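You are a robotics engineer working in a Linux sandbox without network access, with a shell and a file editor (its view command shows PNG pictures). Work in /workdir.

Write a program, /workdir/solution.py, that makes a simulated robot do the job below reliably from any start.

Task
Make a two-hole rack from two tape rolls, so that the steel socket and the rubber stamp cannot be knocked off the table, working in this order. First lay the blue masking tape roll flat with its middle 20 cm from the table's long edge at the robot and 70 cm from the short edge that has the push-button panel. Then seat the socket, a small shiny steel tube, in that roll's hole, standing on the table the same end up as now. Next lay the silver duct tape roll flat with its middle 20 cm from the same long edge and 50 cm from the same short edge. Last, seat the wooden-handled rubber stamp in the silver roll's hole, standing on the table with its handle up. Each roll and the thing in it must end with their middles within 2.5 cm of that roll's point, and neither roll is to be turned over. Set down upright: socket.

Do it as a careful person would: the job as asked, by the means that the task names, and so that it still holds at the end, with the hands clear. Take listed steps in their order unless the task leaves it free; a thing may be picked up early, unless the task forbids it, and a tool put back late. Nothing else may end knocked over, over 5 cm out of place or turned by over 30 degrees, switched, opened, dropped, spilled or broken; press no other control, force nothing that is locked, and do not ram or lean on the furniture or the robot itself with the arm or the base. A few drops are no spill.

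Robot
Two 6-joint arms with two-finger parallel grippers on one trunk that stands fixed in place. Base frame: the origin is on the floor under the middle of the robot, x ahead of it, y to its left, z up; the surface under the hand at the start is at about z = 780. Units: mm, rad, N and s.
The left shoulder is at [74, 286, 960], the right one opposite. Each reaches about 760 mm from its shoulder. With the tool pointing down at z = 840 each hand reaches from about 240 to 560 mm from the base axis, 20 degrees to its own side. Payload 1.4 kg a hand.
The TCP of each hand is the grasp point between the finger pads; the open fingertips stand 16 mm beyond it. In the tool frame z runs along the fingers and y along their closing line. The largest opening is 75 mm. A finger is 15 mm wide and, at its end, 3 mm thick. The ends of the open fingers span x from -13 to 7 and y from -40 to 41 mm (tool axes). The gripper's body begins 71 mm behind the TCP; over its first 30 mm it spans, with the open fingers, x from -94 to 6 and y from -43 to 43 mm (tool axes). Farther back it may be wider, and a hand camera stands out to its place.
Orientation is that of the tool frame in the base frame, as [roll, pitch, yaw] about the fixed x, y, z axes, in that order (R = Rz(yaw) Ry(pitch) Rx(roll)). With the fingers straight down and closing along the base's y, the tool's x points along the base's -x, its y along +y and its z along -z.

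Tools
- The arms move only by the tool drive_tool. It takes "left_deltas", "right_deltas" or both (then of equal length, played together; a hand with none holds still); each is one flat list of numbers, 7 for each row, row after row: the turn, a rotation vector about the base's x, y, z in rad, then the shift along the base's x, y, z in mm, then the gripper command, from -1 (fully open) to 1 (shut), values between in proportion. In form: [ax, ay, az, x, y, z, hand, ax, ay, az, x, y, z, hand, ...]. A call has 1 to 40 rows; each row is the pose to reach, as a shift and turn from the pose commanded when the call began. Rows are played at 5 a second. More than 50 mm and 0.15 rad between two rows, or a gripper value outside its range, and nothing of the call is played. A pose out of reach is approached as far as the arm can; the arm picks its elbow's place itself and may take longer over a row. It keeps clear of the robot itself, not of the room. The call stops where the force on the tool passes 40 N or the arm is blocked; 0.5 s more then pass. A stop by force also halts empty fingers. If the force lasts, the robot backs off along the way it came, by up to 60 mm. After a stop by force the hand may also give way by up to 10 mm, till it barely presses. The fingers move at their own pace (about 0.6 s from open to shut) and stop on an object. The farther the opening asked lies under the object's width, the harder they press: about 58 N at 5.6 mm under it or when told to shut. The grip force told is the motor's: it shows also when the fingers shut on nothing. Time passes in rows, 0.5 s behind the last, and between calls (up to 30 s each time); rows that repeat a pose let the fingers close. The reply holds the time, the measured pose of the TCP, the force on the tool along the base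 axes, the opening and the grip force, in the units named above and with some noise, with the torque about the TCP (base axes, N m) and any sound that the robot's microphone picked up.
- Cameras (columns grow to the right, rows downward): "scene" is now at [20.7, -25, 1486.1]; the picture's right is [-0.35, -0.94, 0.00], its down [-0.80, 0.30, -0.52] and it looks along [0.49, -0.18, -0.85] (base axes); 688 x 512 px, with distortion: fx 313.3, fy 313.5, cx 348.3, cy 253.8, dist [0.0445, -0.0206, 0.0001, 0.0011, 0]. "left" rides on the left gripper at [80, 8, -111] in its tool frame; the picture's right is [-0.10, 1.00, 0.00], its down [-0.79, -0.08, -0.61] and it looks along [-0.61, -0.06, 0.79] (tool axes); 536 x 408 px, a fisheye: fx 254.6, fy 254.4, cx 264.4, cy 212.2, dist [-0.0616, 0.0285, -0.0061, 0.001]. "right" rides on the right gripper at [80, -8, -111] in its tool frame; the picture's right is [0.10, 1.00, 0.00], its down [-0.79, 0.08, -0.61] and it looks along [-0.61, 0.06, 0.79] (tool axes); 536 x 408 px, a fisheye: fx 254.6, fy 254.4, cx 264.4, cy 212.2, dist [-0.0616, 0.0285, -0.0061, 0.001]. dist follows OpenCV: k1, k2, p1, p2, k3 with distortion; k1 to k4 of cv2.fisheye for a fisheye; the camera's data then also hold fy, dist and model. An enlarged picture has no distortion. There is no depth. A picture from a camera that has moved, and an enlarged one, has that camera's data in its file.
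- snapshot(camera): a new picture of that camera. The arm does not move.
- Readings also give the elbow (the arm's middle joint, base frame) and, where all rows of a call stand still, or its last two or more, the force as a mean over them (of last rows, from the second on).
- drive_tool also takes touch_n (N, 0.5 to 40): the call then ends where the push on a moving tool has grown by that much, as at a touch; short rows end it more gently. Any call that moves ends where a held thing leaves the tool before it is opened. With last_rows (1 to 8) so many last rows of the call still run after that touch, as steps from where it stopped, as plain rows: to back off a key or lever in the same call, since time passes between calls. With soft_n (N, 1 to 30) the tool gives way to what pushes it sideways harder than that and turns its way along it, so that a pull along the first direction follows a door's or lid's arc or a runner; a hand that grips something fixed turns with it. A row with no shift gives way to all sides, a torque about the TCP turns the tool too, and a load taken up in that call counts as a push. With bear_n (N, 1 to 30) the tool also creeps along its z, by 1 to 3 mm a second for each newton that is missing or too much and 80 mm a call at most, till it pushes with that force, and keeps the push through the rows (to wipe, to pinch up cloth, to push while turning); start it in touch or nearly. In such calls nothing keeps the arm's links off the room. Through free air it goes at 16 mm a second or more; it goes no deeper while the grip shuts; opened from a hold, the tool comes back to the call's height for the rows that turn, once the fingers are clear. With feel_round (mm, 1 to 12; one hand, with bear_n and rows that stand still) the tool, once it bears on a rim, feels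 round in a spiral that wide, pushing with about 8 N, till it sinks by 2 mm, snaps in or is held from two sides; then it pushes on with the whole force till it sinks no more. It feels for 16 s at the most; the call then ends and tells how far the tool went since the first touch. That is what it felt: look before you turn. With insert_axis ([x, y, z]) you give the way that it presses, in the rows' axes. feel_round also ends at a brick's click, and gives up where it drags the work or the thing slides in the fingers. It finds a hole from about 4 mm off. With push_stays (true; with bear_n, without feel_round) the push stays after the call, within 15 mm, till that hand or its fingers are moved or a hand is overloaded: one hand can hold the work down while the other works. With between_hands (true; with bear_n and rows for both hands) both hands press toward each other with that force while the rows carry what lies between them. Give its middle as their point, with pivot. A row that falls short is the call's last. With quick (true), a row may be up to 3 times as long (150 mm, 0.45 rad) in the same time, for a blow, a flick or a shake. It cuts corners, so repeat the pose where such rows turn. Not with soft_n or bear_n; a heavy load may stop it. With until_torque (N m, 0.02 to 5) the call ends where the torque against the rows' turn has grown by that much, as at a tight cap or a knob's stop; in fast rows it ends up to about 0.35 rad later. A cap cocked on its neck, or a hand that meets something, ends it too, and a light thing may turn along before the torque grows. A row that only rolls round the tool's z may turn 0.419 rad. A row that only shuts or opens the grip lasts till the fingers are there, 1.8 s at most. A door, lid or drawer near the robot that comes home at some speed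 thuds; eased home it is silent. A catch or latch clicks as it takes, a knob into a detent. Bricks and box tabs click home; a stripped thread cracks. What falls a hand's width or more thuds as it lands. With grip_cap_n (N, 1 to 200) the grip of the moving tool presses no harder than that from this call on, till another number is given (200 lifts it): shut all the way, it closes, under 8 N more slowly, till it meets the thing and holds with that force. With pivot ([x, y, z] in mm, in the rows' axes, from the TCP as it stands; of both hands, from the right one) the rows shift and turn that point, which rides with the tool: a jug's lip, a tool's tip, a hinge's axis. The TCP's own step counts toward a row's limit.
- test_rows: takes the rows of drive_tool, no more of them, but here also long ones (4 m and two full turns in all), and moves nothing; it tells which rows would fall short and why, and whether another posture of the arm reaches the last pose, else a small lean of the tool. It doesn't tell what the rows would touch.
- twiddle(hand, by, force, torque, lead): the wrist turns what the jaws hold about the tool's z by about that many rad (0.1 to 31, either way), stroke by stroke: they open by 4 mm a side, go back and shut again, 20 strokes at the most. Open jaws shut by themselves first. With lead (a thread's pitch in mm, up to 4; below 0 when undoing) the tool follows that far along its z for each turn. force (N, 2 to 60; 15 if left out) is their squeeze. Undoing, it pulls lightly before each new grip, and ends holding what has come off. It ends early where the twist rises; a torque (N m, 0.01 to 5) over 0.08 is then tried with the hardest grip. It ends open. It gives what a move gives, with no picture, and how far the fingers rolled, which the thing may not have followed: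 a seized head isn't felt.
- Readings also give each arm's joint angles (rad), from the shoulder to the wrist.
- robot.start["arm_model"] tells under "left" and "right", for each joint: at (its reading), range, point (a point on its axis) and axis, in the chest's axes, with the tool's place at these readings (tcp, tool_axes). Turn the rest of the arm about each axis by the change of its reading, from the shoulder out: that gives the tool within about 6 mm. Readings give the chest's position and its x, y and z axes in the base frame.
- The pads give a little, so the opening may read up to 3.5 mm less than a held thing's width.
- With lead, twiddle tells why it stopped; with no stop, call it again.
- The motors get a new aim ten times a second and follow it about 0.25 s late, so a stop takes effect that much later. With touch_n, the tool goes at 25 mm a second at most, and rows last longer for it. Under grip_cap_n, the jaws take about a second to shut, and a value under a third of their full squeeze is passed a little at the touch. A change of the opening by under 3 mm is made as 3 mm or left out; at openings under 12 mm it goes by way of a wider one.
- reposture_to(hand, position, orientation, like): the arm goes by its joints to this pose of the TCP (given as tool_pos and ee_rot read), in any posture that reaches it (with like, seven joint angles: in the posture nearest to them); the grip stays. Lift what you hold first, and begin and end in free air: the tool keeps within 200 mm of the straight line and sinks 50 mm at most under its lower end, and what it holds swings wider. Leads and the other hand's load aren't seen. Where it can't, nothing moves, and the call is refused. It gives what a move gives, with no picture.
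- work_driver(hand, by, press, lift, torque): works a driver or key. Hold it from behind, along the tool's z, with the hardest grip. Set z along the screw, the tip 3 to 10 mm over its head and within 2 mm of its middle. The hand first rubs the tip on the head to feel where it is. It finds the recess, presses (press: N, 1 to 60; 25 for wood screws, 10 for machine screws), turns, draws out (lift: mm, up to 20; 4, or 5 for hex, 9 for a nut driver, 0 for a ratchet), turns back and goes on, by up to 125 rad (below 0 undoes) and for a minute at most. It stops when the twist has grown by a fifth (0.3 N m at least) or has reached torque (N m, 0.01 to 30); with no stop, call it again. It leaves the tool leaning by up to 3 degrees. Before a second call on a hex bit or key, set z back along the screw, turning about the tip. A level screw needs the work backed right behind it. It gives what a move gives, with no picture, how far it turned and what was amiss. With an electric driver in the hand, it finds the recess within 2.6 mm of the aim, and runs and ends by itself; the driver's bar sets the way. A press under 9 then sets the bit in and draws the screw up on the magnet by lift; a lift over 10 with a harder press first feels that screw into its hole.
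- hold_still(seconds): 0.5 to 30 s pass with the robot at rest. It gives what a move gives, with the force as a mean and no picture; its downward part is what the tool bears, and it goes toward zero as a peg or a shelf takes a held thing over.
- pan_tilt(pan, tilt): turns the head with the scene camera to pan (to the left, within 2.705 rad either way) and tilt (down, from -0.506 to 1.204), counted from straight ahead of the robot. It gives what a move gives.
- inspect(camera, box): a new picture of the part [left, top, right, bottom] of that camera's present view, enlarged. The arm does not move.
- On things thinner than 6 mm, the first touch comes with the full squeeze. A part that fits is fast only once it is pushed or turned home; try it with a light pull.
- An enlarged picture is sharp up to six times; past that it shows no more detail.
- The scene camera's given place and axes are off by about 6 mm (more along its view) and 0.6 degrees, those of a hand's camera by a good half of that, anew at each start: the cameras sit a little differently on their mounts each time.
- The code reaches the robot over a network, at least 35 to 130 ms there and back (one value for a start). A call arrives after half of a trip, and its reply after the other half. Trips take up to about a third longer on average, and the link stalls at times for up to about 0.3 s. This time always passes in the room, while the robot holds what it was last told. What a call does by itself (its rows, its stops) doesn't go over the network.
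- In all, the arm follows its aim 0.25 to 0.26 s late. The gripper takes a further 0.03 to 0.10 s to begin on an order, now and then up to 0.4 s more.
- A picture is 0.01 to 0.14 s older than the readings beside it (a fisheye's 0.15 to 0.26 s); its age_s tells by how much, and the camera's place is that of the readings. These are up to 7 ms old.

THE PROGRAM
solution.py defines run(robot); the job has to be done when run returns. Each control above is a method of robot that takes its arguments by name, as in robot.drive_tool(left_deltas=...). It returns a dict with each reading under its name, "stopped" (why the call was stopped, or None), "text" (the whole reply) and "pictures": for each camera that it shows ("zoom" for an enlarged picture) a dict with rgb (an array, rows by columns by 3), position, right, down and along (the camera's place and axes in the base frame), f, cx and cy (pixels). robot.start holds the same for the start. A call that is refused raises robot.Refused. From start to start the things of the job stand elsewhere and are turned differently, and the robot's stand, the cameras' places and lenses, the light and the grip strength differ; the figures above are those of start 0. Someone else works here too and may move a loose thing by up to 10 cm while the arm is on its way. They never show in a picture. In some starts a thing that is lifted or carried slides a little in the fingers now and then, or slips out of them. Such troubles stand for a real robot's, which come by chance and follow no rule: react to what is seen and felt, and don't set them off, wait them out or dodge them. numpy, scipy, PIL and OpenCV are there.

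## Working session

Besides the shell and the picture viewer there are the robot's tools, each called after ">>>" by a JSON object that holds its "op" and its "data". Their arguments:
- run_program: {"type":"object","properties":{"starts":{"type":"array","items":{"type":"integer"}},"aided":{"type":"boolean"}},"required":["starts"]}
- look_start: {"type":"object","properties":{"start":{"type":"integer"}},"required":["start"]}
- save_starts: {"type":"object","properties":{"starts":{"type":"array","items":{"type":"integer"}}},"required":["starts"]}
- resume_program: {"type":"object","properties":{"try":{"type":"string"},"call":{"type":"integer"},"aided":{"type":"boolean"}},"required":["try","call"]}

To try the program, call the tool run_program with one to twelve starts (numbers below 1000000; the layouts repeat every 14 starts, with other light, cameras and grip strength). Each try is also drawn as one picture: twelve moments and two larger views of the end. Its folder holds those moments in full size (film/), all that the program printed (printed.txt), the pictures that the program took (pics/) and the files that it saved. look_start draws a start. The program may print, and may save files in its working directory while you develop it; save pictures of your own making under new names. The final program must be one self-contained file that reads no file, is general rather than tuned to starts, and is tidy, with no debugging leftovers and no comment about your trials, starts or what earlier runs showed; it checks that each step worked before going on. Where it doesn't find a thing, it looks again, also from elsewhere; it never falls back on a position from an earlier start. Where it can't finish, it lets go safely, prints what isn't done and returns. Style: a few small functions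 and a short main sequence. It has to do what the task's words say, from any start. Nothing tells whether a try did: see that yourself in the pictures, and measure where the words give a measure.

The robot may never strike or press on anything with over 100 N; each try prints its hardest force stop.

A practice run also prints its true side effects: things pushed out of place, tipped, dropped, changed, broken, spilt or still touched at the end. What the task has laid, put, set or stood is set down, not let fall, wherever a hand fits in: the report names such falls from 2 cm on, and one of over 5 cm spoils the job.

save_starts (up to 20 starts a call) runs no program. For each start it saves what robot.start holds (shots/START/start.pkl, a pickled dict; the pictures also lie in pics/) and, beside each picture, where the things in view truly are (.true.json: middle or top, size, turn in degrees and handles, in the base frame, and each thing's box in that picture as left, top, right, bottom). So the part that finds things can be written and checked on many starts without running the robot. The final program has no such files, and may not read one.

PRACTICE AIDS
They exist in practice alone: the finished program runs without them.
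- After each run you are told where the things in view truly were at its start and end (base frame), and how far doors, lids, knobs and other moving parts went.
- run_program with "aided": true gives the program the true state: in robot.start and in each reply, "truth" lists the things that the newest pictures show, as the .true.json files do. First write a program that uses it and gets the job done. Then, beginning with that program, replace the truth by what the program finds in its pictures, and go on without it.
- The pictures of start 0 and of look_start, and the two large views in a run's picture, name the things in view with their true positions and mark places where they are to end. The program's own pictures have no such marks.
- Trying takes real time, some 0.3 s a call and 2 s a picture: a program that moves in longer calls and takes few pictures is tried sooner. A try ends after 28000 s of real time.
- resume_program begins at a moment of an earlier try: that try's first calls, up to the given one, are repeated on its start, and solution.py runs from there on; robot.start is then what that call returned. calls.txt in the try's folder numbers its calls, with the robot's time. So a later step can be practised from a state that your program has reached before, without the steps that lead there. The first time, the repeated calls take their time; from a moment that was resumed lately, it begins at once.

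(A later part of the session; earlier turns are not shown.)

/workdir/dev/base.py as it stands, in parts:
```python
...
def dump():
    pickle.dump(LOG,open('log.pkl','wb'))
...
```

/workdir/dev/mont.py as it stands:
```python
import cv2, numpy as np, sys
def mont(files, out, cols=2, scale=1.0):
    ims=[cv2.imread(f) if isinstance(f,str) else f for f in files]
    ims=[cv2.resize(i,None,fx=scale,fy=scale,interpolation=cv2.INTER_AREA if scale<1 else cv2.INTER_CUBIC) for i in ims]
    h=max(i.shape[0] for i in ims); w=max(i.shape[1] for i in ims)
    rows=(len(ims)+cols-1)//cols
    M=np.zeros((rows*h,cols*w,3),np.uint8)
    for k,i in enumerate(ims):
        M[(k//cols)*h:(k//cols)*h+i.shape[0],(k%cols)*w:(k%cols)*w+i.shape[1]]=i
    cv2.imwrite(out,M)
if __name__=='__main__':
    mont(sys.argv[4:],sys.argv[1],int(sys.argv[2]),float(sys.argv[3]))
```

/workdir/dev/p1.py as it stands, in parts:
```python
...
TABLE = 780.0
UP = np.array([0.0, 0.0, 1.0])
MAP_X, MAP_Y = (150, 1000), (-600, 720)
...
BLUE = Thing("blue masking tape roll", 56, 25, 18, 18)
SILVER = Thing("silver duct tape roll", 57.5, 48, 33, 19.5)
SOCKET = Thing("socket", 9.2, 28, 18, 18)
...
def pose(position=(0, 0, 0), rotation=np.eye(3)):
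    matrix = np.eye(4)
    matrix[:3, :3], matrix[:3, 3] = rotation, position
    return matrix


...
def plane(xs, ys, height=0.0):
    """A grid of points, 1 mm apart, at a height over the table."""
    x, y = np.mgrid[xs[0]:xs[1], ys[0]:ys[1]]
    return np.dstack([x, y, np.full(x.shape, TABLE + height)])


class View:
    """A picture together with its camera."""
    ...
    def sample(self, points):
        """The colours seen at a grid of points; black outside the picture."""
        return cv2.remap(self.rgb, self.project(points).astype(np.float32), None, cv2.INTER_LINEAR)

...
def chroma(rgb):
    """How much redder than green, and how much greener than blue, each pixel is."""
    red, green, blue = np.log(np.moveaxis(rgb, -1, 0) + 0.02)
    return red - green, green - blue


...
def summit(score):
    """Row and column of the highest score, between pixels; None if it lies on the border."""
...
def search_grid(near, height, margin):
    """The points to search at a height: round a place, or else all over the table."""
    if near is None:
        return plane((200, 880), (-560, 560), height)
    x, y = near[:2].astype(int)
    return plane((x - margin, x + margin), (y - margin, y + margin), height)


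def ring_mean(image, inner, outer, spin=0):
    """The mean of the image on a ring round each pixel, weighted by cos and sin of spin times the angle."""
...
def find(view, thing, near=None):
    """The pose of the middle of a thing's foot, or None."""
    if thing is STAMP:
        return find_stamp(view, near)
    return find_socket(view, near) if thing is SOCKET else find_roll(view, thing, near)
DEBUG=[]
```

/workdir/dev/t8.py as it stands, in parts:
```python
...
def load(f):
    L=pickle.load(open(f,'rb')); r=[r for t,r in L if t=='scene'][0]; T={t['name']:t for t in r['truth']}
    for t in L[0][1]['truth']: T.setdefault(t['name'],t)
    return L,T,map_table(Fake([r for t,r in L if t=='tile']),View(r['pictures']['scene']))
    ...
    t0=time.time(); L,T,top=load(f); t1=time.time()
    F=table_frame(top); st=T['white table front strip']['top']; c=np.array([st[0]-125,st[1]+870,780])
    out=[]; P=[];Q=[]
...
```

View /workdir/dev/m1.png

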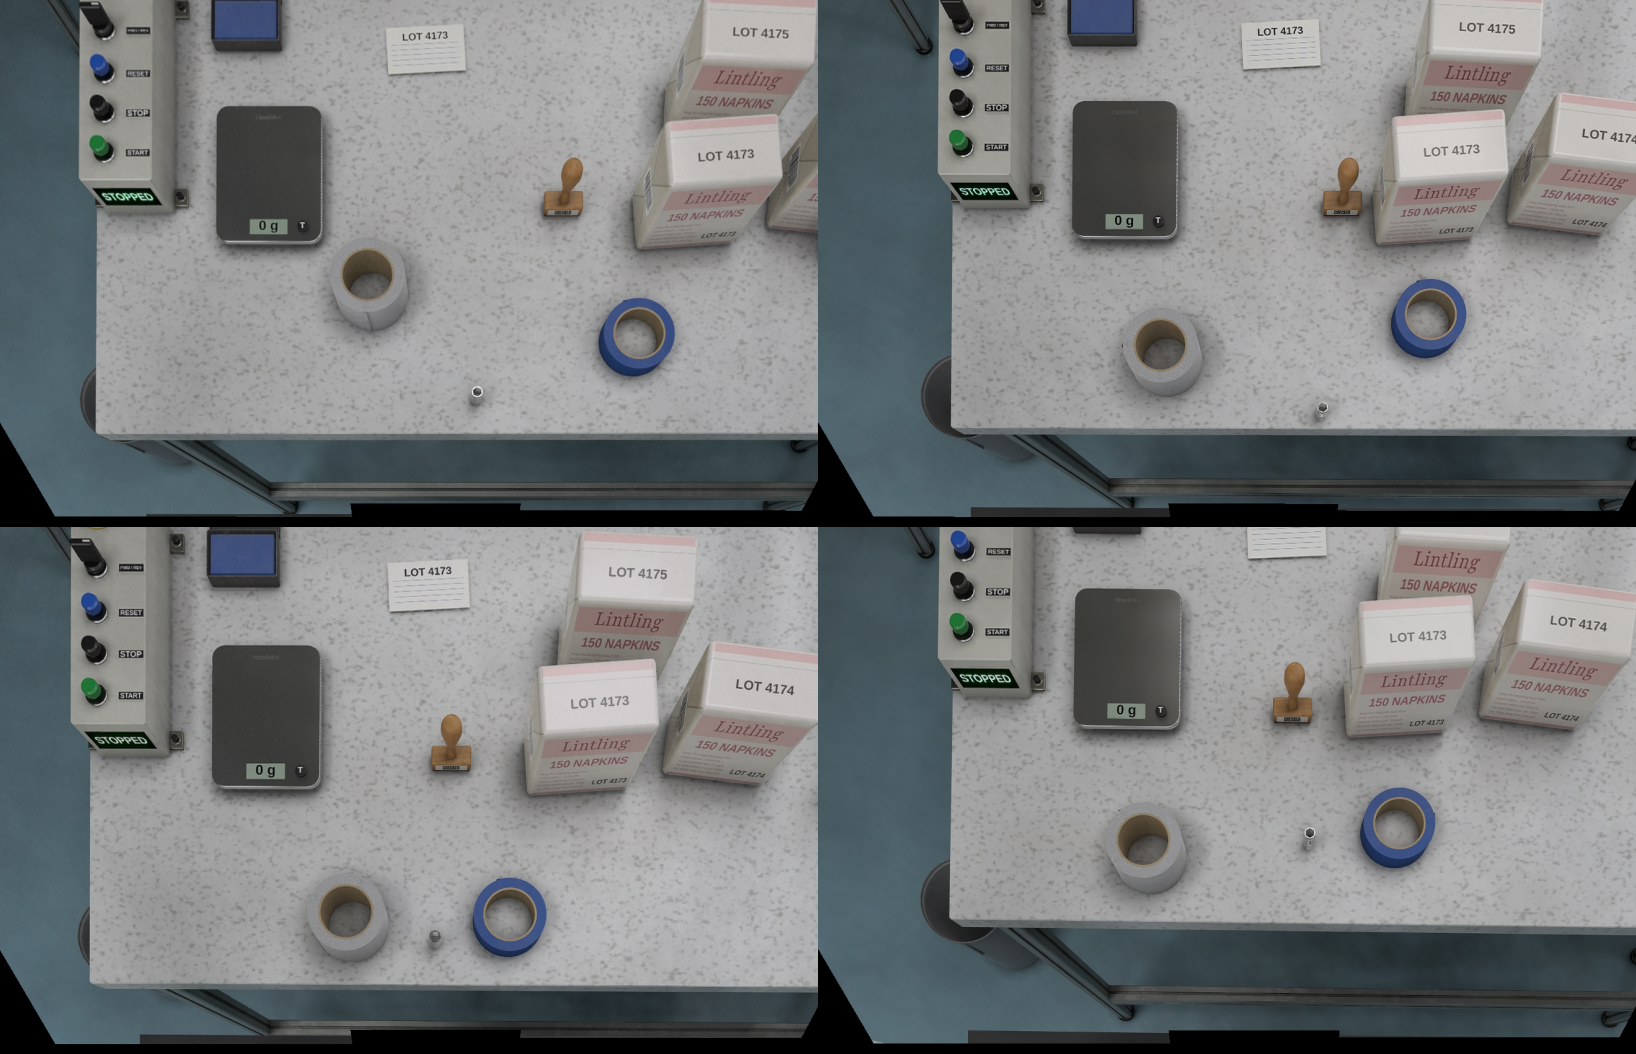

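```bash
cd /workdir; cat > dev/cache.py <<'EOF'
import sys; sys.path.insert(0,'dev')
from t8 import *
D={}
for f in sorted(glob.glob('runs/00[46]_*/log.pkl')):
    L,T,top=load(f); s=int(re.search(r'start(\d+)',f).group(1))
    D[s]=(T,dict(rgb=top.rgb.astype(np.float16),position=top.pose[:3,3],right=(0,1,0),down=(1,0,0),along=(0,0,-1),f=top.focal[0],cx=top.centre[0],cy=top.centre[1]))
pickle.dump(D,open('dev/maps.pkl','wb'))
EOF
python3 dev/cache.py; cat > dev/t9.py <<'EOF'
import sys; sys.path.insert(0,'dev')
from t8 import *
import p1
D=pickle.load(open('dev/maps.pkl','rb'))
np.set_printoptions(precision=2)
for s in (15,16,22,18):
    T,pic=D[s]; top=View(pic)
    for th in (BLUE,SILVER):
        find(top,th); sc=DEBUG[-1]; c=summit(sc)+(200,-560)
        a=np.linspace(0,2*np.pi,120,endpoint=False); r=np.arange(34,46,1.)
        P=np.dstack([c[0]+np.outer(np.cos(a),r),c[1]+np.outer(np.sin(a),r),np.full((120,len(r)),TABLE+th.height)])
        rgb=top.sample(P); w,y=chroma(rgb)
        print(s,th.name[:6],'far ',y[:15].mean(0),'\n         near',y[52:68].mean(0),'\n         grey',rgb[52:68].mean((0,2)))
print(T['masking tape'],T['duct tape'])
EOF
python3 dev/t9.py
```

```text
15 blue m far  [ 0.24  0.24  0.24  0.24  0.26  0.25  0.21  0.15  0.   -0.22 -0.4  -0.46] 
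         near [ 0.07  0.13  0.13  0.01 -0.2  -0.39 -0.46 -0.46 -0.46 -0.46 -0.46 -0.46] 
         grey [0.7  0.73 0.76 0.72 0.59 0.53 0.53 0.53 0.53 0.53 0.54 0.53]
15 silver far  [ 0.25  0.25  0.25  0.26  0.27  0.22  0.2   0.15  0.05  0.   -0.01 -0.01] 
         near [ 0.05  0.11  0.16  0.18  0.12  0.04  0.   -0.01 -0.01 -0.01 -0.01 -0.01] 
         grey [0.54 0.59 0.69 0.72 0.75 0.82 0.85 0.86 0.86 0.86 0.86 0.86]
16 blue m far  [ 0.24  0.24  0.24  0.24  0.27  0.25  0.2   0.16  0.   -0.28 -0.44 -0.46] 
         near [ 0.    0.    0.01  0.03  0.11  0.18  0.11 -0.12 -0.38 -0.44 -0.44 -0.44] 
         grey [0.73 0.72 0.71 0.7  0.73 0.75 0.77 0.63 0.52 0.54 0.54 0.54]
16 silver far  [ 0.26  0.25  0.25  0.25  0.29  0.23  0.2   0.18  0.09  0.01 -0.01 -0.01] 
         near [ 0.02  0.01  0.02  0.06  0.14  0.19  0.19  0.09  0.01 -0.01 -0.01 -0.01] 
         grey [0.52 0.52 0.51 0.49 0.61 0.72 0.71 0.76 0.83 0.84 0.83 0.83]
22 blue m far  [ 0.23  0.23  0.23  0.24  0.27  0.25  0.2   0.12 -0.06 -0.29 -0.42 -0.45] 
         near [ 0.07  0.13  0.14  0.04 -0.17 -0.37 -0.42 -0.43 -0.43 -0.43 -0.43 -0.43] 
         grey [0.7  0.74 0.78 0.76 0.61 0.53 0.56 0.56 0.56 0.56 0.56 0.56]
22 silver far  [ 0.24  0.24  0.24  0.28  0.24  0.2   0.18  0.1   0.02 -0.01 -0.01 -0.01] 
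         near [ 0.03  0.06  0.13  0.18  0.2   0.12  0.03 -0.01 -0.01 -0.01 -0.01 -0.01] 
         grey [0.48 0.47 0.55 0.72 0.71 0.74 0.82 0.85 0.84 0.85 0.85 0.84]
18 blue m far  [ 0.24  0.24  0.24  0.24  0.29  0.24  0.18  0.12 -0.06 -0.31 -0.42 -0.44] 
         near [ 0.01  0.01  0.04  0.11  0.15  0.09 -0.08 -0.33 -0.41 -0.42 -0.43 -0.43] 
         grey [0.74 0.73 0.72 0.73 0.75 0.79 0.66 0.51 0.55 0.55 0.55 0.55]
18 silver far  [ 0.25  0.25  0.26  0.29  0.28  0.21  0.18  0.14  0.06  0.01 -0.   -0.01] 
         near [ 0.04  0.04  0.08  0.16  0.16  0.18  0.12  0.05  0.01 -0.01 -0.01 -0.01] 
         grey [0.46 0.46 0.44 0.49 0.73 0.74 0.75 0.81 0.83 0.84 0.84 0.84]
{'name': 'masking tape', 'centre': [458.0, -267.0, 792.0], 'size': [112.0, 112.0, 25.0], 'yaw': 114.0, 'tilt': 0, 'foot_top_z': [780.0, 805.0]} {'name': 'duct tape', 'centre': [482.0, 289.0, 804.0], 'size': [115.0, 115.0, 48.0], 'yaw': 112.0, 'tilt': 0, 'foot_top_z': [780.0, 828.0]}
```

```bash
cd /workdir; cat > dev/t9.py <<'EOF'
import sys; sys.path.insert(0,'dev')
from t8 import *
D=pickle.load(open('dev/maps.pkl','rb'))
np.set_printoptions(precision=2)
def core_circle(view,middle,height):
    a=np.linspace(0,2*np.pi,90,endpoint=False); out=np.c_[np.cos(a),np.sin(a),0*a]; r=np.arange(35,47,.1)
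    rgb=view.sample(middle+height*UP+out[:,None]*r[:,None])
    drop=ndimage.gaussian_filter1d(rgb[...,2]-rgb[...,0],8,axis=1,order=1,mode='nearest')
    edge=r[drop.argmax(1)]
    f=least_squares(lambda c: out[:,:2]@c[:2]+c[2]-edge,[0,0,41],loss='cauchy',f_scale=.4)
    return middle+(*f.x[:2],0),f.x[2],np.mean(np.abs(f.fun)<.7)
def edge_line(band):
    band=cv2.GaussianBlur(band,(0,0),1.0)
    bright=band>0.8*np.percentile(band,85,axis=1,keepdims=True)
    steps=ndimage.binary_opening(bright,np.ones((1,12))).argmax(1)
    k=np.arange(len(steps))
    return least_squares(lambda c: c[0]*k+c[1]-steps,stats.siegelslopes(steps)[:2],loss='cauchy').x
for s,(T,pic) in sorted(D.items()):
    top=View(pic); res=[]
    for th in (BLUE,SILVER):
        find(top,th); sc=DEBUG[-1]; c=np.r_[summit(sc)+(200,-560),TABLE]
        c,r,share=core_circle(top,c,th.height); res.append((c,r,share))
    slope,front=edge_line(top.sample(plane((MAP_X[0],600),(-400,450)))[...,0].T)
    near=int(MAP_X[0]+front+900*slope)+20
    lean,side=edge_line(top.sample(plane((near,near+260),(300,MAP_Y[1])))[:,::-1,0])
    st=T['white table front strip']['top']; c0=np.array([st[0]-125,st[1]+870,780])
    rel=lambda p:np.array([p[0]-(MAP_X[0]+front+slope*(p[1]+400)),p[1]-(MAP_Y[1]-1-side-lean*(p[0]-near))])
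    tb,ts=(np.array(T[n]['centre'])[:2]-c0[:2] for n in ('masking tape','duct tape'))
    b,sv=rel(res[0][0]),rel(res[1][0])
    print(s,'r %.2f %.2f'%(res[0][1],res[1][1]),'share %.2f %.2f'%(res[0][2],res[1][2]),'errB',b-tb,'errS',sv-ts,'scale B %.3f S %.3f BS %.3f'%(b[1]/tb[1],sv[1]/ts[1],norm(res[0][0]-res[1][0])/norm(tb-ts)),'ratio %.2f %.2f'%(res[1][1]/(b[1]/tb[1]),res[0][1]/(b[1]/tb[1])),tb,ts)
EOF
python3 dev/t9.py
```

```text
2 r 40.40 40.36 share 1.00 1.00 errB [-3.29  9.24] errS [-3.    5.67] scale B 0.986 S 0.987 BS 0.986 ratio 40.92 40.96 [ 101. -670.] [  93. -423.]
5 r 39.89 39.86 share 1.00 1.00 errB [-5.74 19.71] errS [-3.86  8.71] scale B 0.973 S 0.973 BS 0.972 ratio 40.98 41.01 [ 147. -722.] [ 101. -328.]
10 r 40.31 40.26 share 1.00 1.00 errB [-4.67 36.14] errS [-2.7  62.49] scale B 0.955 S 0.810 BS 0.986 ratio 42.14 42.19 [ 204. -812.] [ 125. -329.]
13 r 40.93 40.98 share 1.00 1.00 errB [-1.11  3.89] errS [-0.79  2.25] scale B 0.994 S 0.992 BS 0.997 ratio 41.22 41.17 [ 129. -658.] [ 221. -284.]
14 r 40.61 40.44 share 1.00 1.00 errB [-2.71 14.45] errS [-2.98  6.73] scale B 0.983 S 0.982 BS 0.984 ratio 41.13 41.30 [  78. -860.] [  86. -369.]
15 r 40.51 40.16 share 1.00 1.00 errB [-2.97 13.58] errS [-4.22  8.23] scale B 0.985 S 0.982 BS 0.986 ratio 40.79 41.14 [ 149. -878.] [ 225. -453.]
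16 r 41.77 41.45 share 1.00 1.00 errB [ 0.35 -3.57] errS [ 0.26 -0.27] scale B 1.005 S 1.001 BS 1.013 ratio 41.23 41.55 [ 101. -670.] [  93. -423.]
17 r 41.19 40.68 share 1.00 1.00 errB [-0.96  6.36] errS [-1.22  5.35] scale B 0.992 S 0.984 BS 0.998 ratio 41.00 41.51 [ 125. -822.] [ 125. -339.]
18 r 41.44 41.08 share 1.00 1.00 errB [ 0.31 -2.  ] errS [0.92 1.95] scale B 1.002 S 0.993 BS 1.007 ratio 40.98 41.35 [  98. -837.] [ 122. -281.]
19 r 40.84 40.63 share 1.00 1.00 errB [-1.48  6.59] errS [-1.11  4.38] scale B 0.991 S 0.987 BS 0.995 ratio 41.00 41.21 [ 147. -722.] [ 101. -328.]
20 r 40.92 40.85 share 1.00 1.00 errB [-0.88  2.34] errS [-0.53  1.14] scale B 0.996 S 0.996 BS 0.996 ratio 41.00 41.08 [  57. -620.] [ 109. -309.]
21 r 41.34 40.77 share 1.00 1.00 errB [-0.15  5.43] errS [-1.07  5.54] scale B 0.994 S 0.982 BS 1.000 ratio 41.03 41.61 [ 183. -849.] [ 181. -306.]
22 r 40.38 40.19 share 1.00 1.00 errB [-3.62 15.45] errS [-2.68  8.48] scale B 0.980 S 0.976 BS 0.984 ratio 41.00 41.20 [ 172. -778.] [ 109. -356.]
23 r 41.11 40.67 share 1.00 1.00 errB [-0.84  4.33] errS [-1.03  4.62] scale B 0.995 S 0.986 BS 0.999 ratio 40.88 41.32 [  90. -863.] [ 160. -326.]
24 r 40.98 40.57 share 1.00 1.00 errB [-2.05  9.8 ] errS [-1.76  6.34] scale B 0.988 S 0.981 BS 0.993 ratio 41.07 41.48 [ 204. -812.] [ 125. -329.]
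25 r 41.43 41.32 share 1.00 1.00 errB [-0.56 -3.11] errS [-0.84 -0.17] scale B 1.004 S 1.001 BS 1.005 ratio 41.17 41.28 [  93. -867.] [  49. -302.]
```

```bash
cd /workdir; cat > dev/t9.py <<'EOF'
import sys; sys.path.insert(0,'dev')
from t8 import *
from mont import mont
D=pickle.load(open('dev/maps.pkl','rb'))
ims=[]
for s,(T,pic) in sorted(D.items()):
    top=View(pic); find(top,SOCKET); sc=DEBUG[-1].copy(); rgb=top.sample(search_grid(None,28,0))
    t=np.array(T['socket']['centre'][:2]).astype(int)-(200,-560)
    loc=sc[t[0]-20:t[0]+20,t[1]-20:t[1]+20]; r,c=np.unravel_index(loc.argmax(),loc.shape); pts=[(t[0]-20+r,t[1]-20+c,loc.max())]
    sc[t[0]-25:t[0]+25,t[1]-25:t[1]+25]=0
    for k in range(3):
        r,c=np.unravel_index(sc.argmax(),sc.shape); pts.append((r,c,sc.max())); sc[max(0,r-20):r+20,max(0,c-20):c+20]=0
    P=np.pad(rgb,((45,45),(45,45),(0,0)))
    for r,c,v in pts:
        im=np.ascontiguousarray(np.clip(P[r:r+90,c:c+90][::-1,::-1,::-1]*170,0,255).astype(np.uint8)); im=cv2.resize(im,None,fx=2,fy=2)
        cv2.putText(im,f'{s} {v:.2f}',(2,14),0,.5,(0,0,255),1); ims.append(im)
mont(ims,'dev/m1.png',8,1)
EOF
python3 dev/t9.py
```

```text
(no output)
```

View /workdir/dev/m1.png

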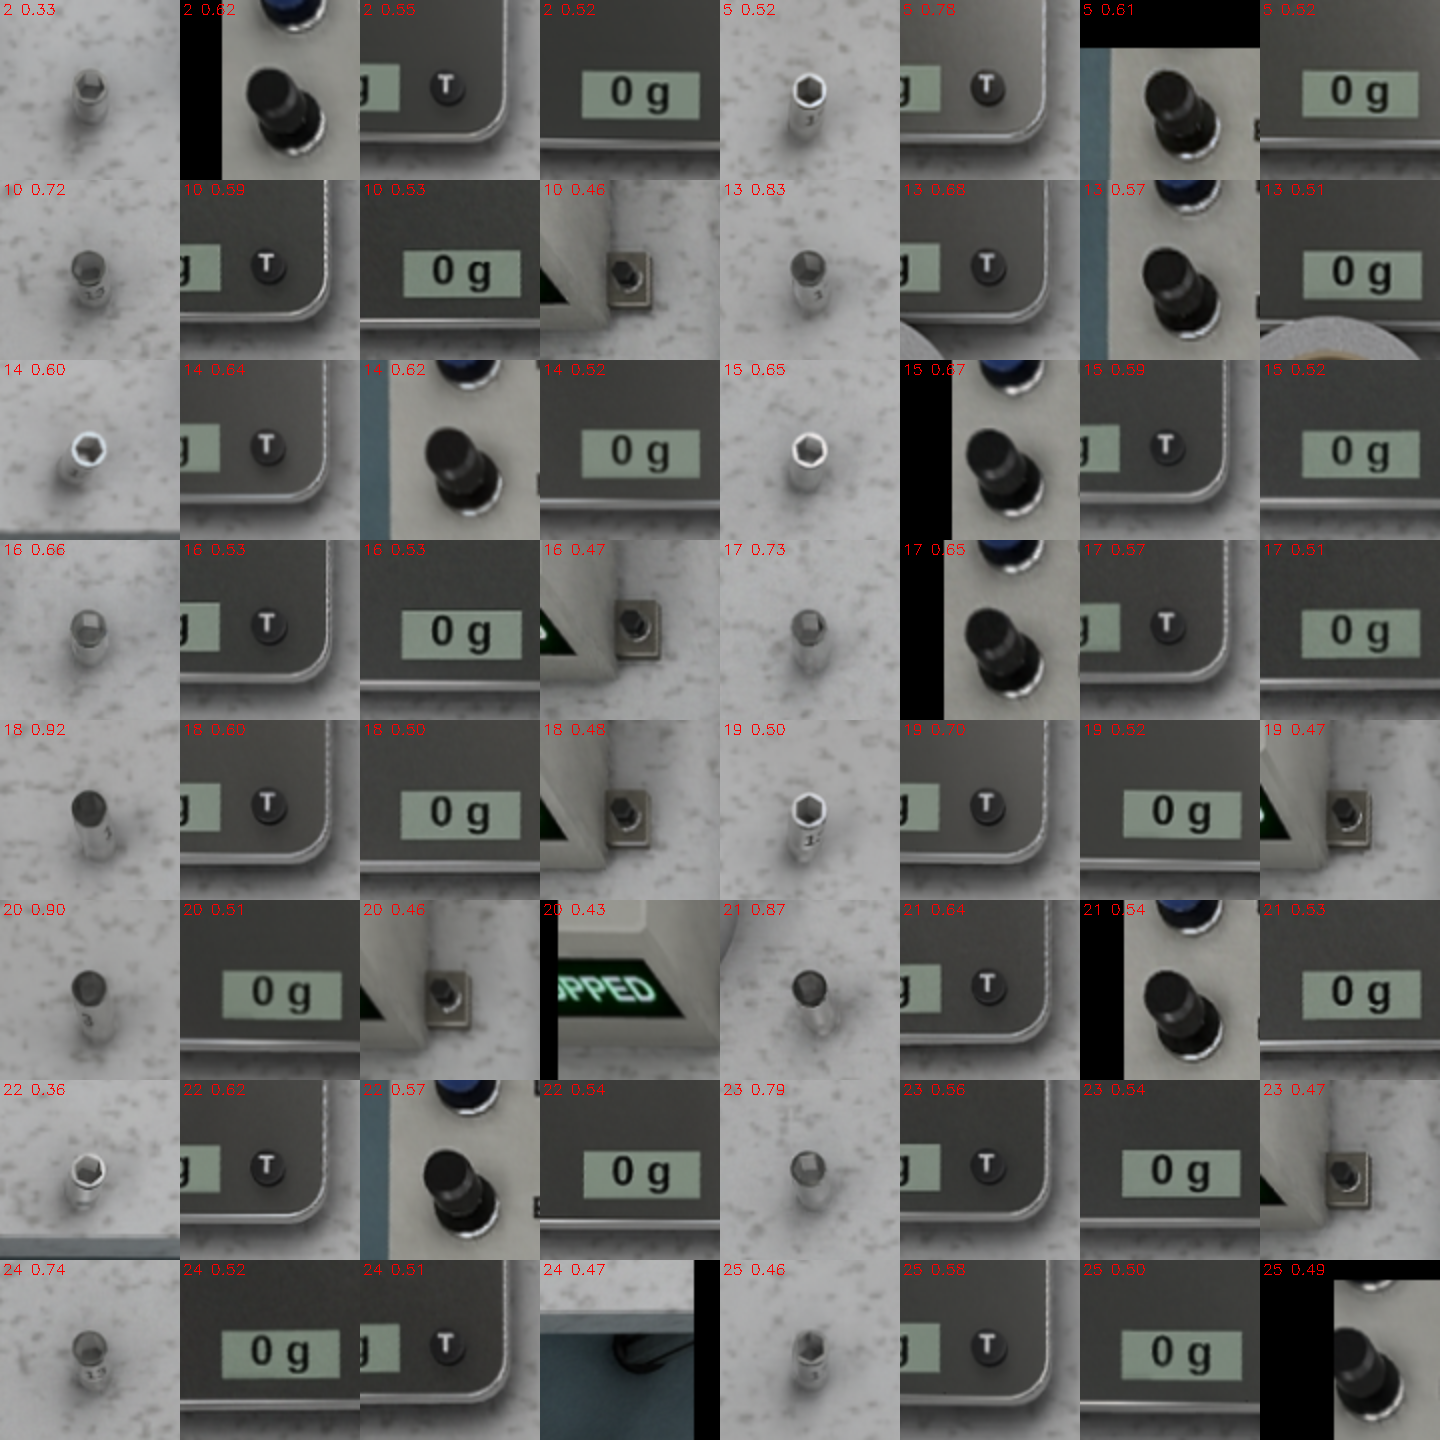

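```bash
cd /workdir; cat > dev/t9.py <<'EOF'
import sys; sys.path.insert(0,'dev')
from t8 import *
from mont import mont
D=pickle.load(open('dev/maps.pkl','rb'))
ims=[]
for s,(T,pic) in sorted(D.items()):
    top=View(pic); rgb=top.sample(search_grid(None,28,0))
    grey = cv2.GaussianBlur(np.log(rgb.mean(2) + 0.1), (0, 0), 0.7)
    dx, dy = np.gradient(grey); slope = dx + 1j * dy
    warm,yellow=chroma(cv2.GaussianBlur(rgb,(0,0),2))
    other=(np.hypot(warm,yellow)>0.05)|(rgb.mean(2)<0.55)
    bare=np.clip(1-2.5*ring_mean(other,14,40),0,1)
    t=np.array(T['socket']['centre'][:2]).astype(int)-(200,-560); out=[]
    for a,b,c in ((8,10,.06),(6,10,.06),(6,10,.04),(5.5,10.5,.03)):
        sc = ring_mean(slope ** 2 / (np.abs(slope) ** 2 + c ** 2), a, b, spin=2)*bare
        v=sc[t[0]-20:t[0]+20,t[1]-20:t[1]+20].max(); sc[t[0]-25:t[0]+25,t[1]-25:t[1]+25]=0
        r,c=np.unravel_index(sc.argmax(),sc.shape); out.append(f'{v:.2f}/{sc.max():.2f}@{r+200},{c-560}')
    print(s,*out)
    if s in (15,22,16,19): ims.append((np.dstack([bare,other,rgb.mean(2)*.7]).clip(0,1)*255).astype(np.uint8)[::-1,::-1].copy())
mont(ims,'dev/m1.png',2,.6)
EOF
python3 dev/t9.py
```

```text
2 0.32/0.40@688,-455 0.42/0.48@689,-453 0.50/0.53@689,-453 0.50/0.51@689,-454
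5 0.50/0.39@794,-439 0.58/0.48@795,-437 0.64/0.52@795,-437 0.63/0.50@795,-438
10 0.69/0.39@752,-318 0.55/0.48@752,-316 0.61/0.54@752,-316 0.60/0.52@752,-317
13 0.83/0.41@757,-465 0.70/0.53@758,-463 0.76/0.57@758,-463 0.73/0.54@758,-464
14 0.58/0.40@690,-395 0.61/0.48@690,-393 0.70/0.55@690,-393 0.70/0.54@690,-394
15 0.64/0.42@719,-412 0.66/0.50@719,-410 0.73/0.56@719,-410 0.72/0.55@719,-411
16 0.65/0.43@716,-471 0.50/0.58@716,-469 0.57/0.64@716,-469 0.58/0.60@716,-470
17 0.72/0.41@774,-498 0.55/0.52@775,-496 0.61/0.58@775,-496 0.62/0.55@775,-497
18 0.91/0.40@827,-448 0.71/0.54@827,-445 0.75/0.59@827,-445 0.72/0.56@827,-446
19 0.50/0.40@814,-465 0.59/0.52@815,-463 0.67/0.57@815,-463 0.65/0.55@815,-464
20 0.88/0.40@812,-327 0.70/0.51@813,-325 0.75/0.57@813,-325 0.74/0.54@813,-326
21 0.87/0.41@770,-420 0.74/0.54@771,-418 0.78/0.59@771,-418 0.77/0.56@771,-419
22 0.35/0.40@752,-514 0.49/0.51@753,-512 0.55/0.55@753,-512 0.55/0.53@753,-513
23 0.78/0.41@690,-428 0.59/0.53@690,-425 0.65/0.58@690,-425 0.64/0.55@690,-426
24 0.73/0.41@764,-331 0.55/0.51@765,-329 0.61/0.58@765,-329 0.61/0.56@764,-330
25 0.45/0.41@772,-498 0.53/0.54@773,-496 0.61/0.60@773,-496 0.61/0.55@772,-497
```

View /workdir/dev/m1.png

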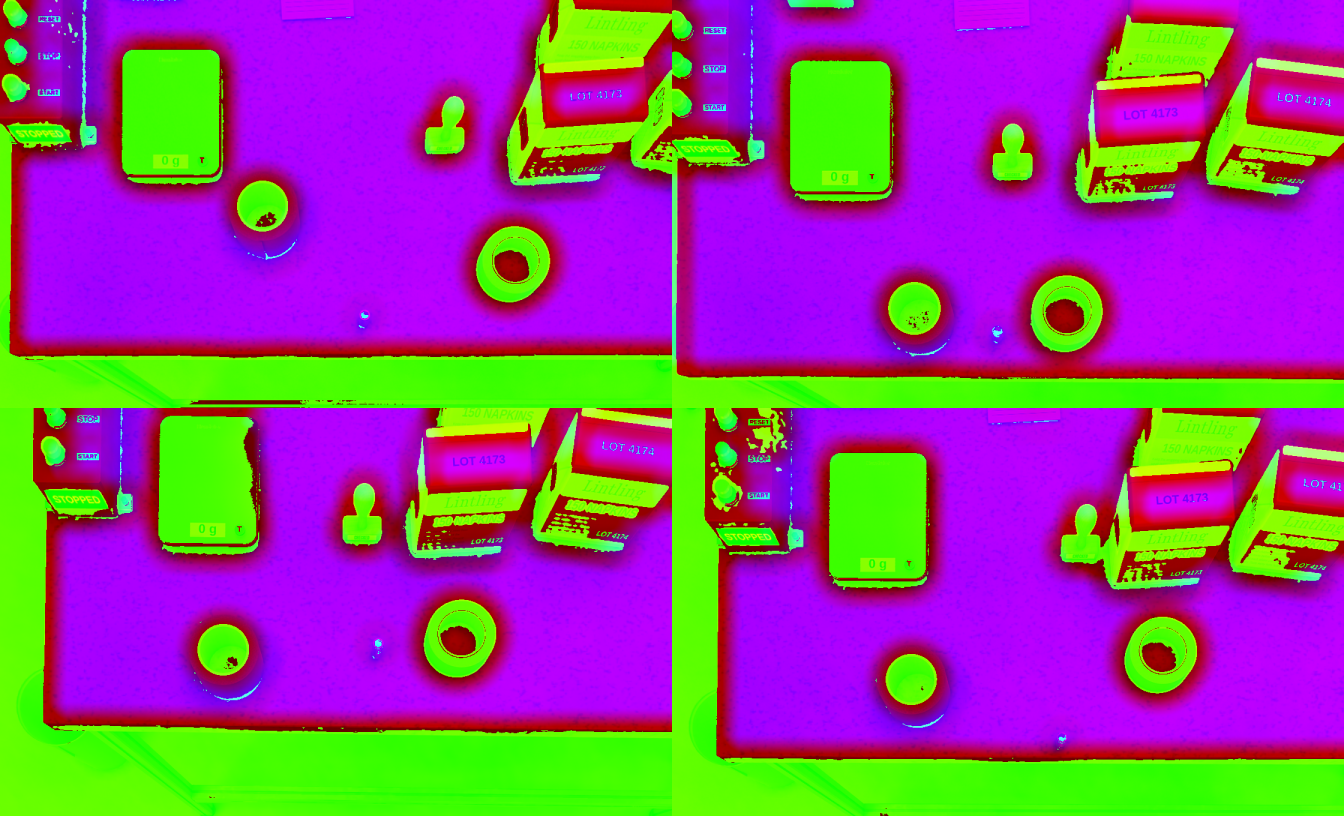

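```bash
cd /workdir; cat > dev/t9.py <<'EOF'
import sys; sys.path.insert(0,'dev')
from t8 import *
from mont import mont
D=pickle.load(open('dev/maps.pkl','rb'))
ims=[]
for s,(T,pic) in sorted(D.items()):
    top=View(pic); rgb=top.sample(search_grid(None,28,0))
    grey = cv2.GaussianBlur(np.log(rgb.mean(2) + 0.1), (0, 0), 0.7)
    dx, dy = np.gradient(grey); slope = dx + 1j * dy
    warm,yellow=chroma(cv2.GaussianBlur(rgb,(0,0),2))
    t=np.array(T['socket']['centre'][:2]).astype(int)-(200,-560); out=[]
    dark=ring_mean(grey,12,18)-ring_mean(grey,-1,5.5)
    rim=ring_mean(slope ** 2 / (np.abs(slope) ** 2 + .04 ** 2), 6, 10, spin=2)
    for white,k,dk in ((9,2.5,.2),(1.2,2.5,1e-3),(1.2,2.5,.2),(1.2,2,.3)):
        other=(np.hypot(warm,yellow)>0.05)|(rgb.mean(2)<0.55)|(rgb.mean(2)>white)
        bare=np.clip(1-k*ring_mean(other,14,40),0,1)
        sc = rim*bare*np.clip(dark/dk,0,1)
        v=sc[t[0]-20:t[0]+20,t[1]-20:t[1]+20].max(); sc[t[0]-25:t[0]+25,t[1]-25:t[1]+25]=0
        r,c=np.unravel_index(sc.argmax(),sc.shape); out.append(f'{v:.2f}/{sc.max():.2f}@{r+200},{c-560}')
    print(s,*out,'%.2f'%dark[t[0]-20:t[0]+20,t[1]-20:t[1]+20].max())
EOF
python3 dev/t9.py
```

```text
2 0.50/0.50@689,-454 0.50/0.32@806,460 0.50/0.32@806,460 0.51/0.33@875,459 0.51
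5 0.64/0.50@795,-438 0.64/0.49@795,-437 0.64/0.48@795,-438 0.65/0.33@795,-439 0.74
10 0.61/0.49@752,-317 0.61/0.26@727,518 0.61/0.26@727,518 0.62/0.30@658,462 0.57
13 0.76/0.55@758,-464 0.76/0.57@758,-463 0.76/0.54@758,-464 0.76/0.39@758,-465 0.68
14 0.70/0.36@694,-455 0.70/0.36@694,-455 0.70/0.36@694,-455 0.70/0.30@636,366 0.52
15 0.73/0.52@719,-411 0.73/0.56@719,-410 0.73/0.52@719,-411 0.73/0.35@719,-411 0.50
16 0.57/0.56@716,-471 0.57/0.64@716,-469 0.57/0.56@716,-471 0.57/0.39@715,-471 0.44
17 0.61/0.48@774,-498 0.61/0.58@775,-496 0.61/0.48@774,-498 0.61/0.33@676,408 0.46
18 0.75/0.52@827,-447 0.75/0.59@827,-445 0.75/0.52@827,-447 0.75/0.35@723,412 0.89
19 0.67/0.49@815,-465 0.67/0.57@815,-463 0.67/0.49@815,-465 0.67/0.36@724,353 0.64
20 0.75/0.44@813,-327 0.75/0.55@813,-325 0.75/0.43@813,-327 0.76/0.30@797,550 0.76
21 0.78/0.53@771,-420 0.78/0.59@771,-418 0.78/0.52@771,-420 0.78/0.36@771,-420 0.73
22 0.55/0.55@753,-513 0.55/0.54@753,-512 0.55/0.53@753,-513 0.56/0.39@753,-514 0.50
23 0.65/0.53@690,-427 0.65/0.57@690,-425 0.65/0.52@690,-427 0.65/0.37@690,-427 0.43
24 0.61/0.45@764,-331 0.61/0.29@736,538 0.61/0.29@736,538 0.61/0.30@736,538 0.54
25 0.61/0.49@772,-498 0.61/0.59@773,-496 0.61/0.49@772,-498 0.62/0.33@772,-498 0.67
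```

```bash
cd /workdir; cat > dev/t10.py <<'EOF'
import sys; sys.path.insert(0,'dev')
from t8 import *
from mont import mont
ims=[]
for s in (2,10,13):
    L=pickle.load(open(f'runs/004_start{s}/log.pkl','rb'))
    k=0
    for t,r in L:
        if t in('hand socket','hand masking tape') or (t=='hand duct tape' and k%2) or (t=='hand rubber stamp' and k==5):
            p=list(r['pictures'].values())[0]; ims.append(p['rgb'][...,::-1].copy())
        if t.startswith('hand '): k+=1
mont(ims[:12],'dev/m1.png',3,1)
EOF
python3 dev/t10.py
```

```text
(no output)
```

View /workdir/dev/m1.png

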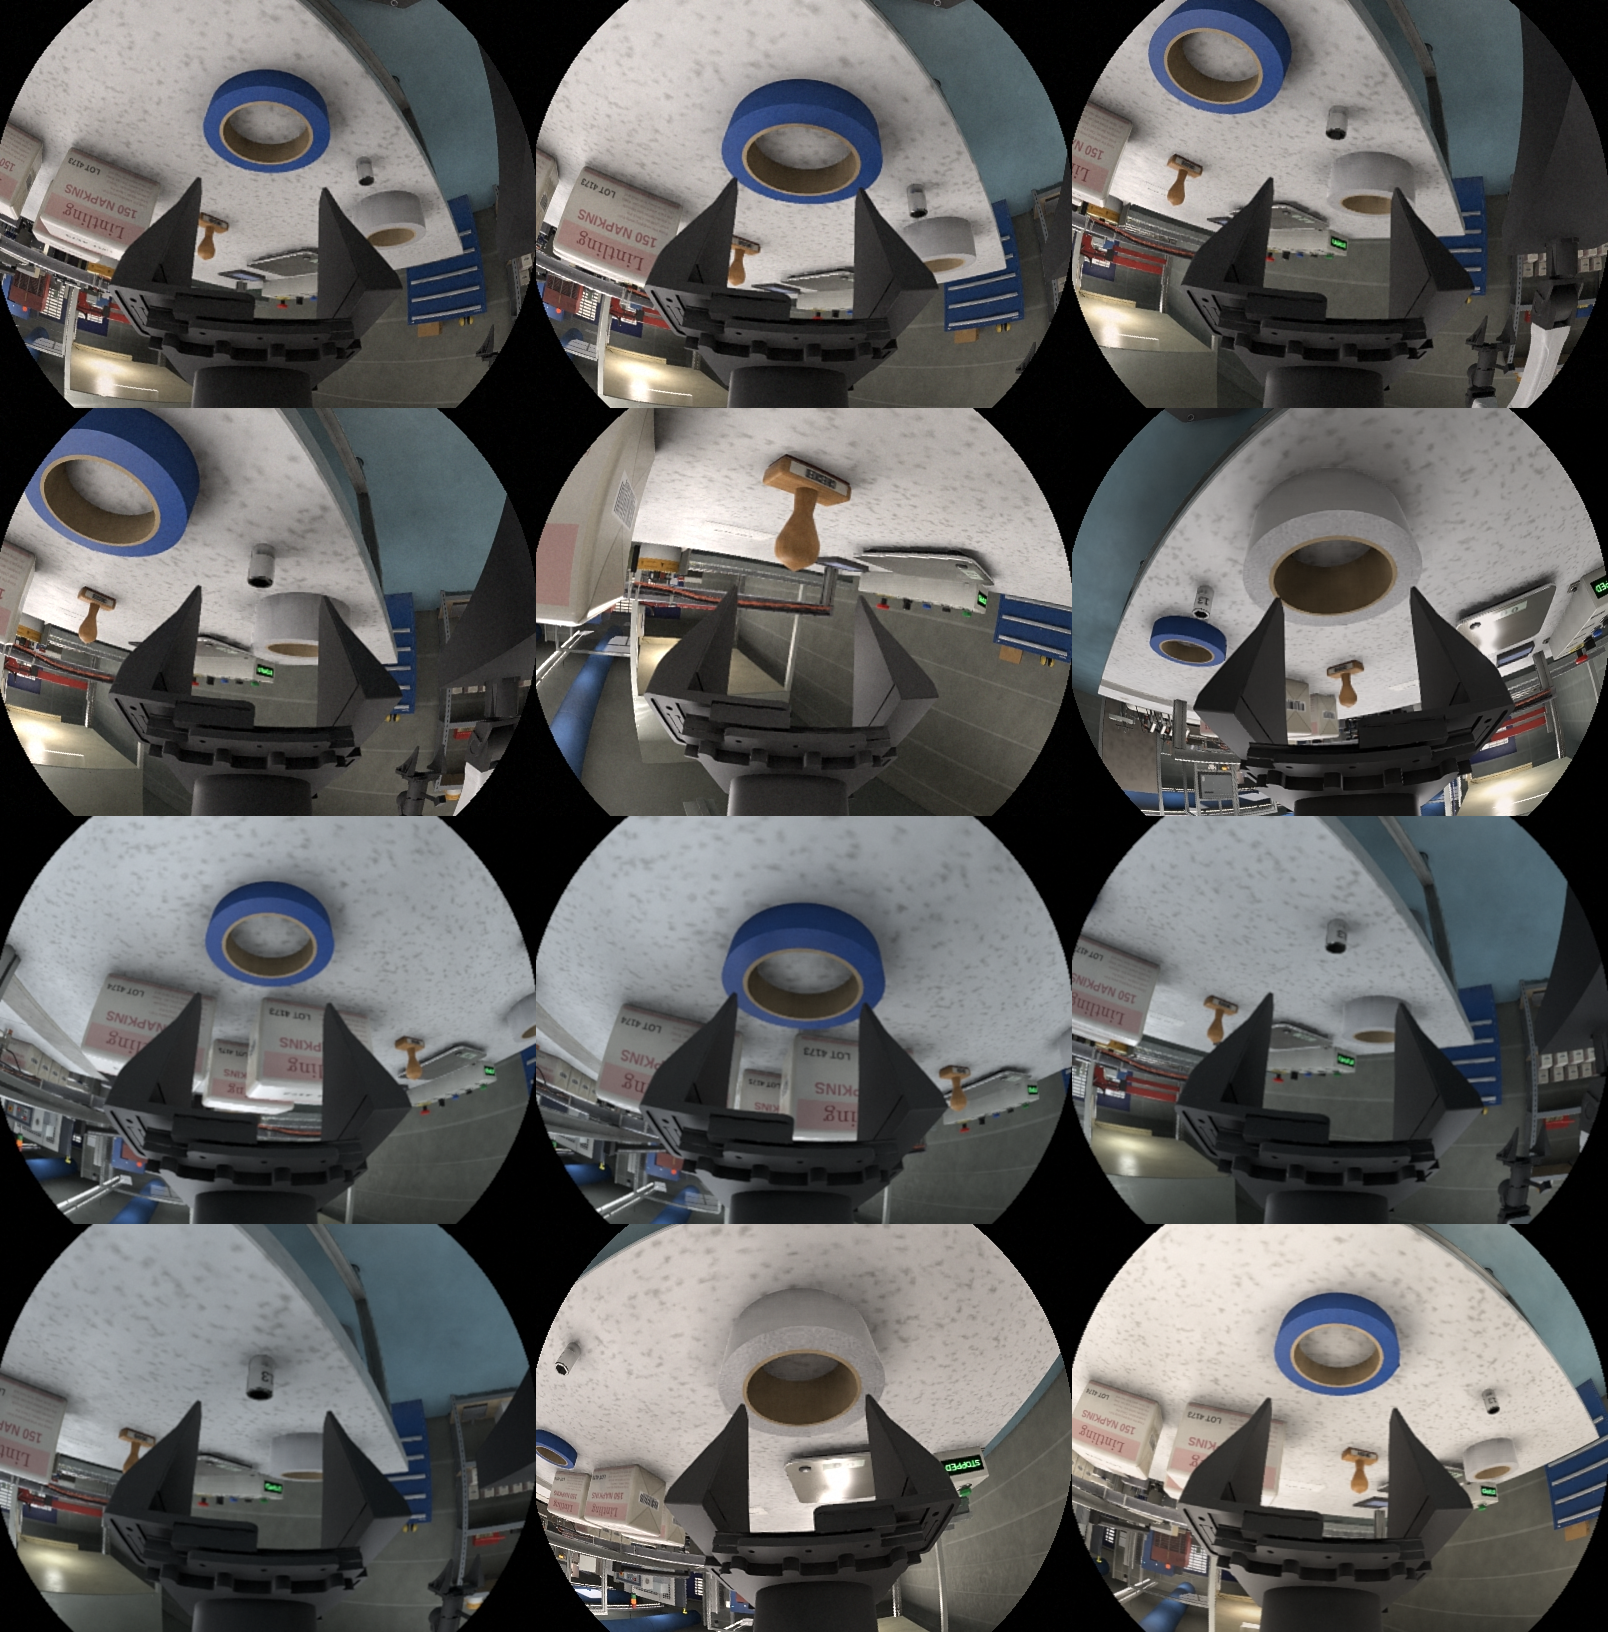

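```bash
cd /workdir; cat > dev/t10.py <<'EOF'
import pickle, numpy as np
np.set_printoptions(precision=1,suppress=True,linewidth=190)
for s in (4,6):
    out=pickle.load(open(f'runs/005_start{s}/log.pkl','rb'))
    for k in range(0,len(out),14):
        o=out[k:k+14]; e=np.array([(x[3]-x[4])*np.array([1,-1,-1,1,1,1]) for x in o])*1000
        up=e[[0,1,2,3,13]].mean(0); dn=e[[6,7,8,9]].mean(0)
        print(s,o[0][0],o[0][1],'half',(up-dn)/2,'mid',(up+dn)/2)
r=out[0][5]; print(r['text']); print(r.keys())
st=pickle.load(open('shots/0/start.pkl','rb')); print(st['arm_model']['right']); print(st.keys())
EOF
python3 dev/t10.py
```

```text
4 left [330, 250, 930] half [4.2 8.6 5.8 3.  4.8 3.7] mid [ 2.4 -0.4  3.7  1.5  2.3  1.5]
4 left [520, 200, 950] half [ 2.4 12.2  6.5  3.8  3.9  5.4] mid [ 1.2 -0.4  5.   1.8  0.8 -0.8]
4 left [680, 200, 960] half [ 3.2 16.   4.2  3.8  4.9  5.1] mid [ 2.1  3.4  3.9  1.4  1.7 -1.5]
4 right [330, -250, 930] half [3.2 7.9 4.5 2.  6.9 4.9] mid [-0.5  1.7  2.  -0.4  0.  -0.4]
4 right [520, -200, 950] half [ 3.2 13.   3.6  3.3  4.6  5.3] mid [0.  3.9 2.4 1.9 1.2 1.3]
4 right [680, -200, 960] half [ 4.3 16.4  3.1 -0.4  5.9  5.2] mid [-0.4  3.  -0.  -1.1 -1.8  0.3]
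6 left [330, 250, 930] half [3.2 6.  5.  3.2 4.1 4.3] mid [ 0.4 -2.2  4.2  0.3  1.   0.3]
6 left [520, 200, 950] half [ 4.7  9.9  2.7 -0.6  6.   5.6] mid [-1.3  2.6  0.7  1.2 -2.6 -0.4]
6 left [680, 200, 960] half [ 5.2 11.9  7.2  5.3  5.8  5.6] mid [ 1.6 -1.9  3.4 -1.8  2.1 -0.2]
6 right [330, -250, 930] half [ 3.2 11.4  4.9  6.   5.3  4.6] mid [-3.6  5.1 -1.7 -0.1 -2.4 -3.1]
6 right [520, -200, 950] half [ 2.5 10.5  5.3  2.3  3.8  3.3] mid [-3.   1.9  1.7 -1.1 -2.2 -3.7]
6 right [680, -200, 960] half [ 4.8 13.7  7.6  4.4  6.5  5.7] mid [ 1.1 -3.  10.   2.9  1.5  1.4]
time: 2.6
left_tool_pos: [329.4, 244.9, 945.9]
left_ee_rot: [3.123, 0.379, 2.964]
left_contact_force: [1.8, 0.2, -1.0]
left_wrist_torque: [-0.01, -0.03, -0.05]
left_grip_width: 75.0
left_grip_force: 0.1
left_joint angles: [0.216, -0.161, 0.0, 2.112, 0.815, 1.604, 0.035]
left_elbow: [38.1, 305.2, 1220.9]
right_tool_pos: [293.1, -413.5, 982.9]
right_ee_rot: [-3.133, -0.002, 3.138]
right_contact_force: [-0.1, -0.4, -0.2]
right_wrist_torque: [0.0, -0.03, -0.03]
right_grip_width: 75.0
right_grip_force: 0.0
right_joint angles: [-0.384, 0.101, 0.0, 1.707, 1.332, 1.58, -0.38]
right_elbow: [103.0, -317.8, 1223.0]
left joints allow a turn about the tool's z of: [2.269, -2.094]
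chest position: [-0.1, -0.1, 959.9]
chest axes: [[1.0, 0.0, 0.0], [0.0, 1.0, 0.0], [0.0, 0.0, 1.0]]
head pan, tilt: [0.319, 0.838]
dict_keys(['stopped', 'text', 'time', 'left_tool_pos', 'left_ee_rot', 'left_contact_force', 'left_wrist_torque', 'left_grip_width', 'left_grip_force', 'left_joint angles', 'left_elbow', 'right_tool_pos', 'right_ee_rot', 'right_contact_force', 'right_wrist_torque', 'right_grip_width', 'right_grip_force', 'right_joint angles', 'right_elbow', "left joints allow a turn about the tool's z of", 'chest position', 'chest axes', 'head pan, tilt', 'pictures'])
{'at': [0.28554, 0.23876, 0.0, 1.54252, 1.37323, 1.56329, 0.28344], 'range': [[-2.58309, 3.01942], [-1.53589, 2.05949], [0.0, 0.0], [0.03491, 3.05433], [-1.53589, 1.53589], [0.03491, 3.10669], [-2.05949, 2.05949]], 'point': [[60.0, -300.0, -40.9], [79.2, -294.3, 0.0], [79.2, -294.3, 0.0], [139.1, -276.8, 256.5], [381.0, -205.7, 264.0], [418.0, -194.9, 189.5], [379.6, -205.9, 154.7]], 'axis': [[0.0, 0.0, 1.0], [-0.2817, 0.9595, 0.0], [0.0, 0.0, 0.0], [-0.2817, 0.9595, 0.0], [-0.2817, 0.9595, 0.0], [-0.9594, -0.2816, 0.013], [-0.0146, 0.0036, -0.9999]], 'slides': [False, False, False, False, False, False, False], 'tcp': [333.7, -205.5, 24.3], 'tool_axes': [[-0.9999, -0.002, 0.0146], [-0.0019, 1.0, 0.0036], [-0.0146, 0.0036, -0.9999]]}
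dict_keys(['stopped', 'text', 'time', 'left_tool_pos', 'left_ee_rot', 'left_contact_force', 'left_wrist_torque', 'left_grip_width', 'left_grip_force', 'left_joint angles', 'left_elbow', 'right_tool_pos', 'right_ee_rot', 'right_contact_force', 'right_wrist_torque', 'right_grip_width', 'right_grip_force', 'right_joint angles', 'right_elbow', 'chest position', 'chest axes', 'head pan, tilt', 'pictures', 'arm_model'])
```

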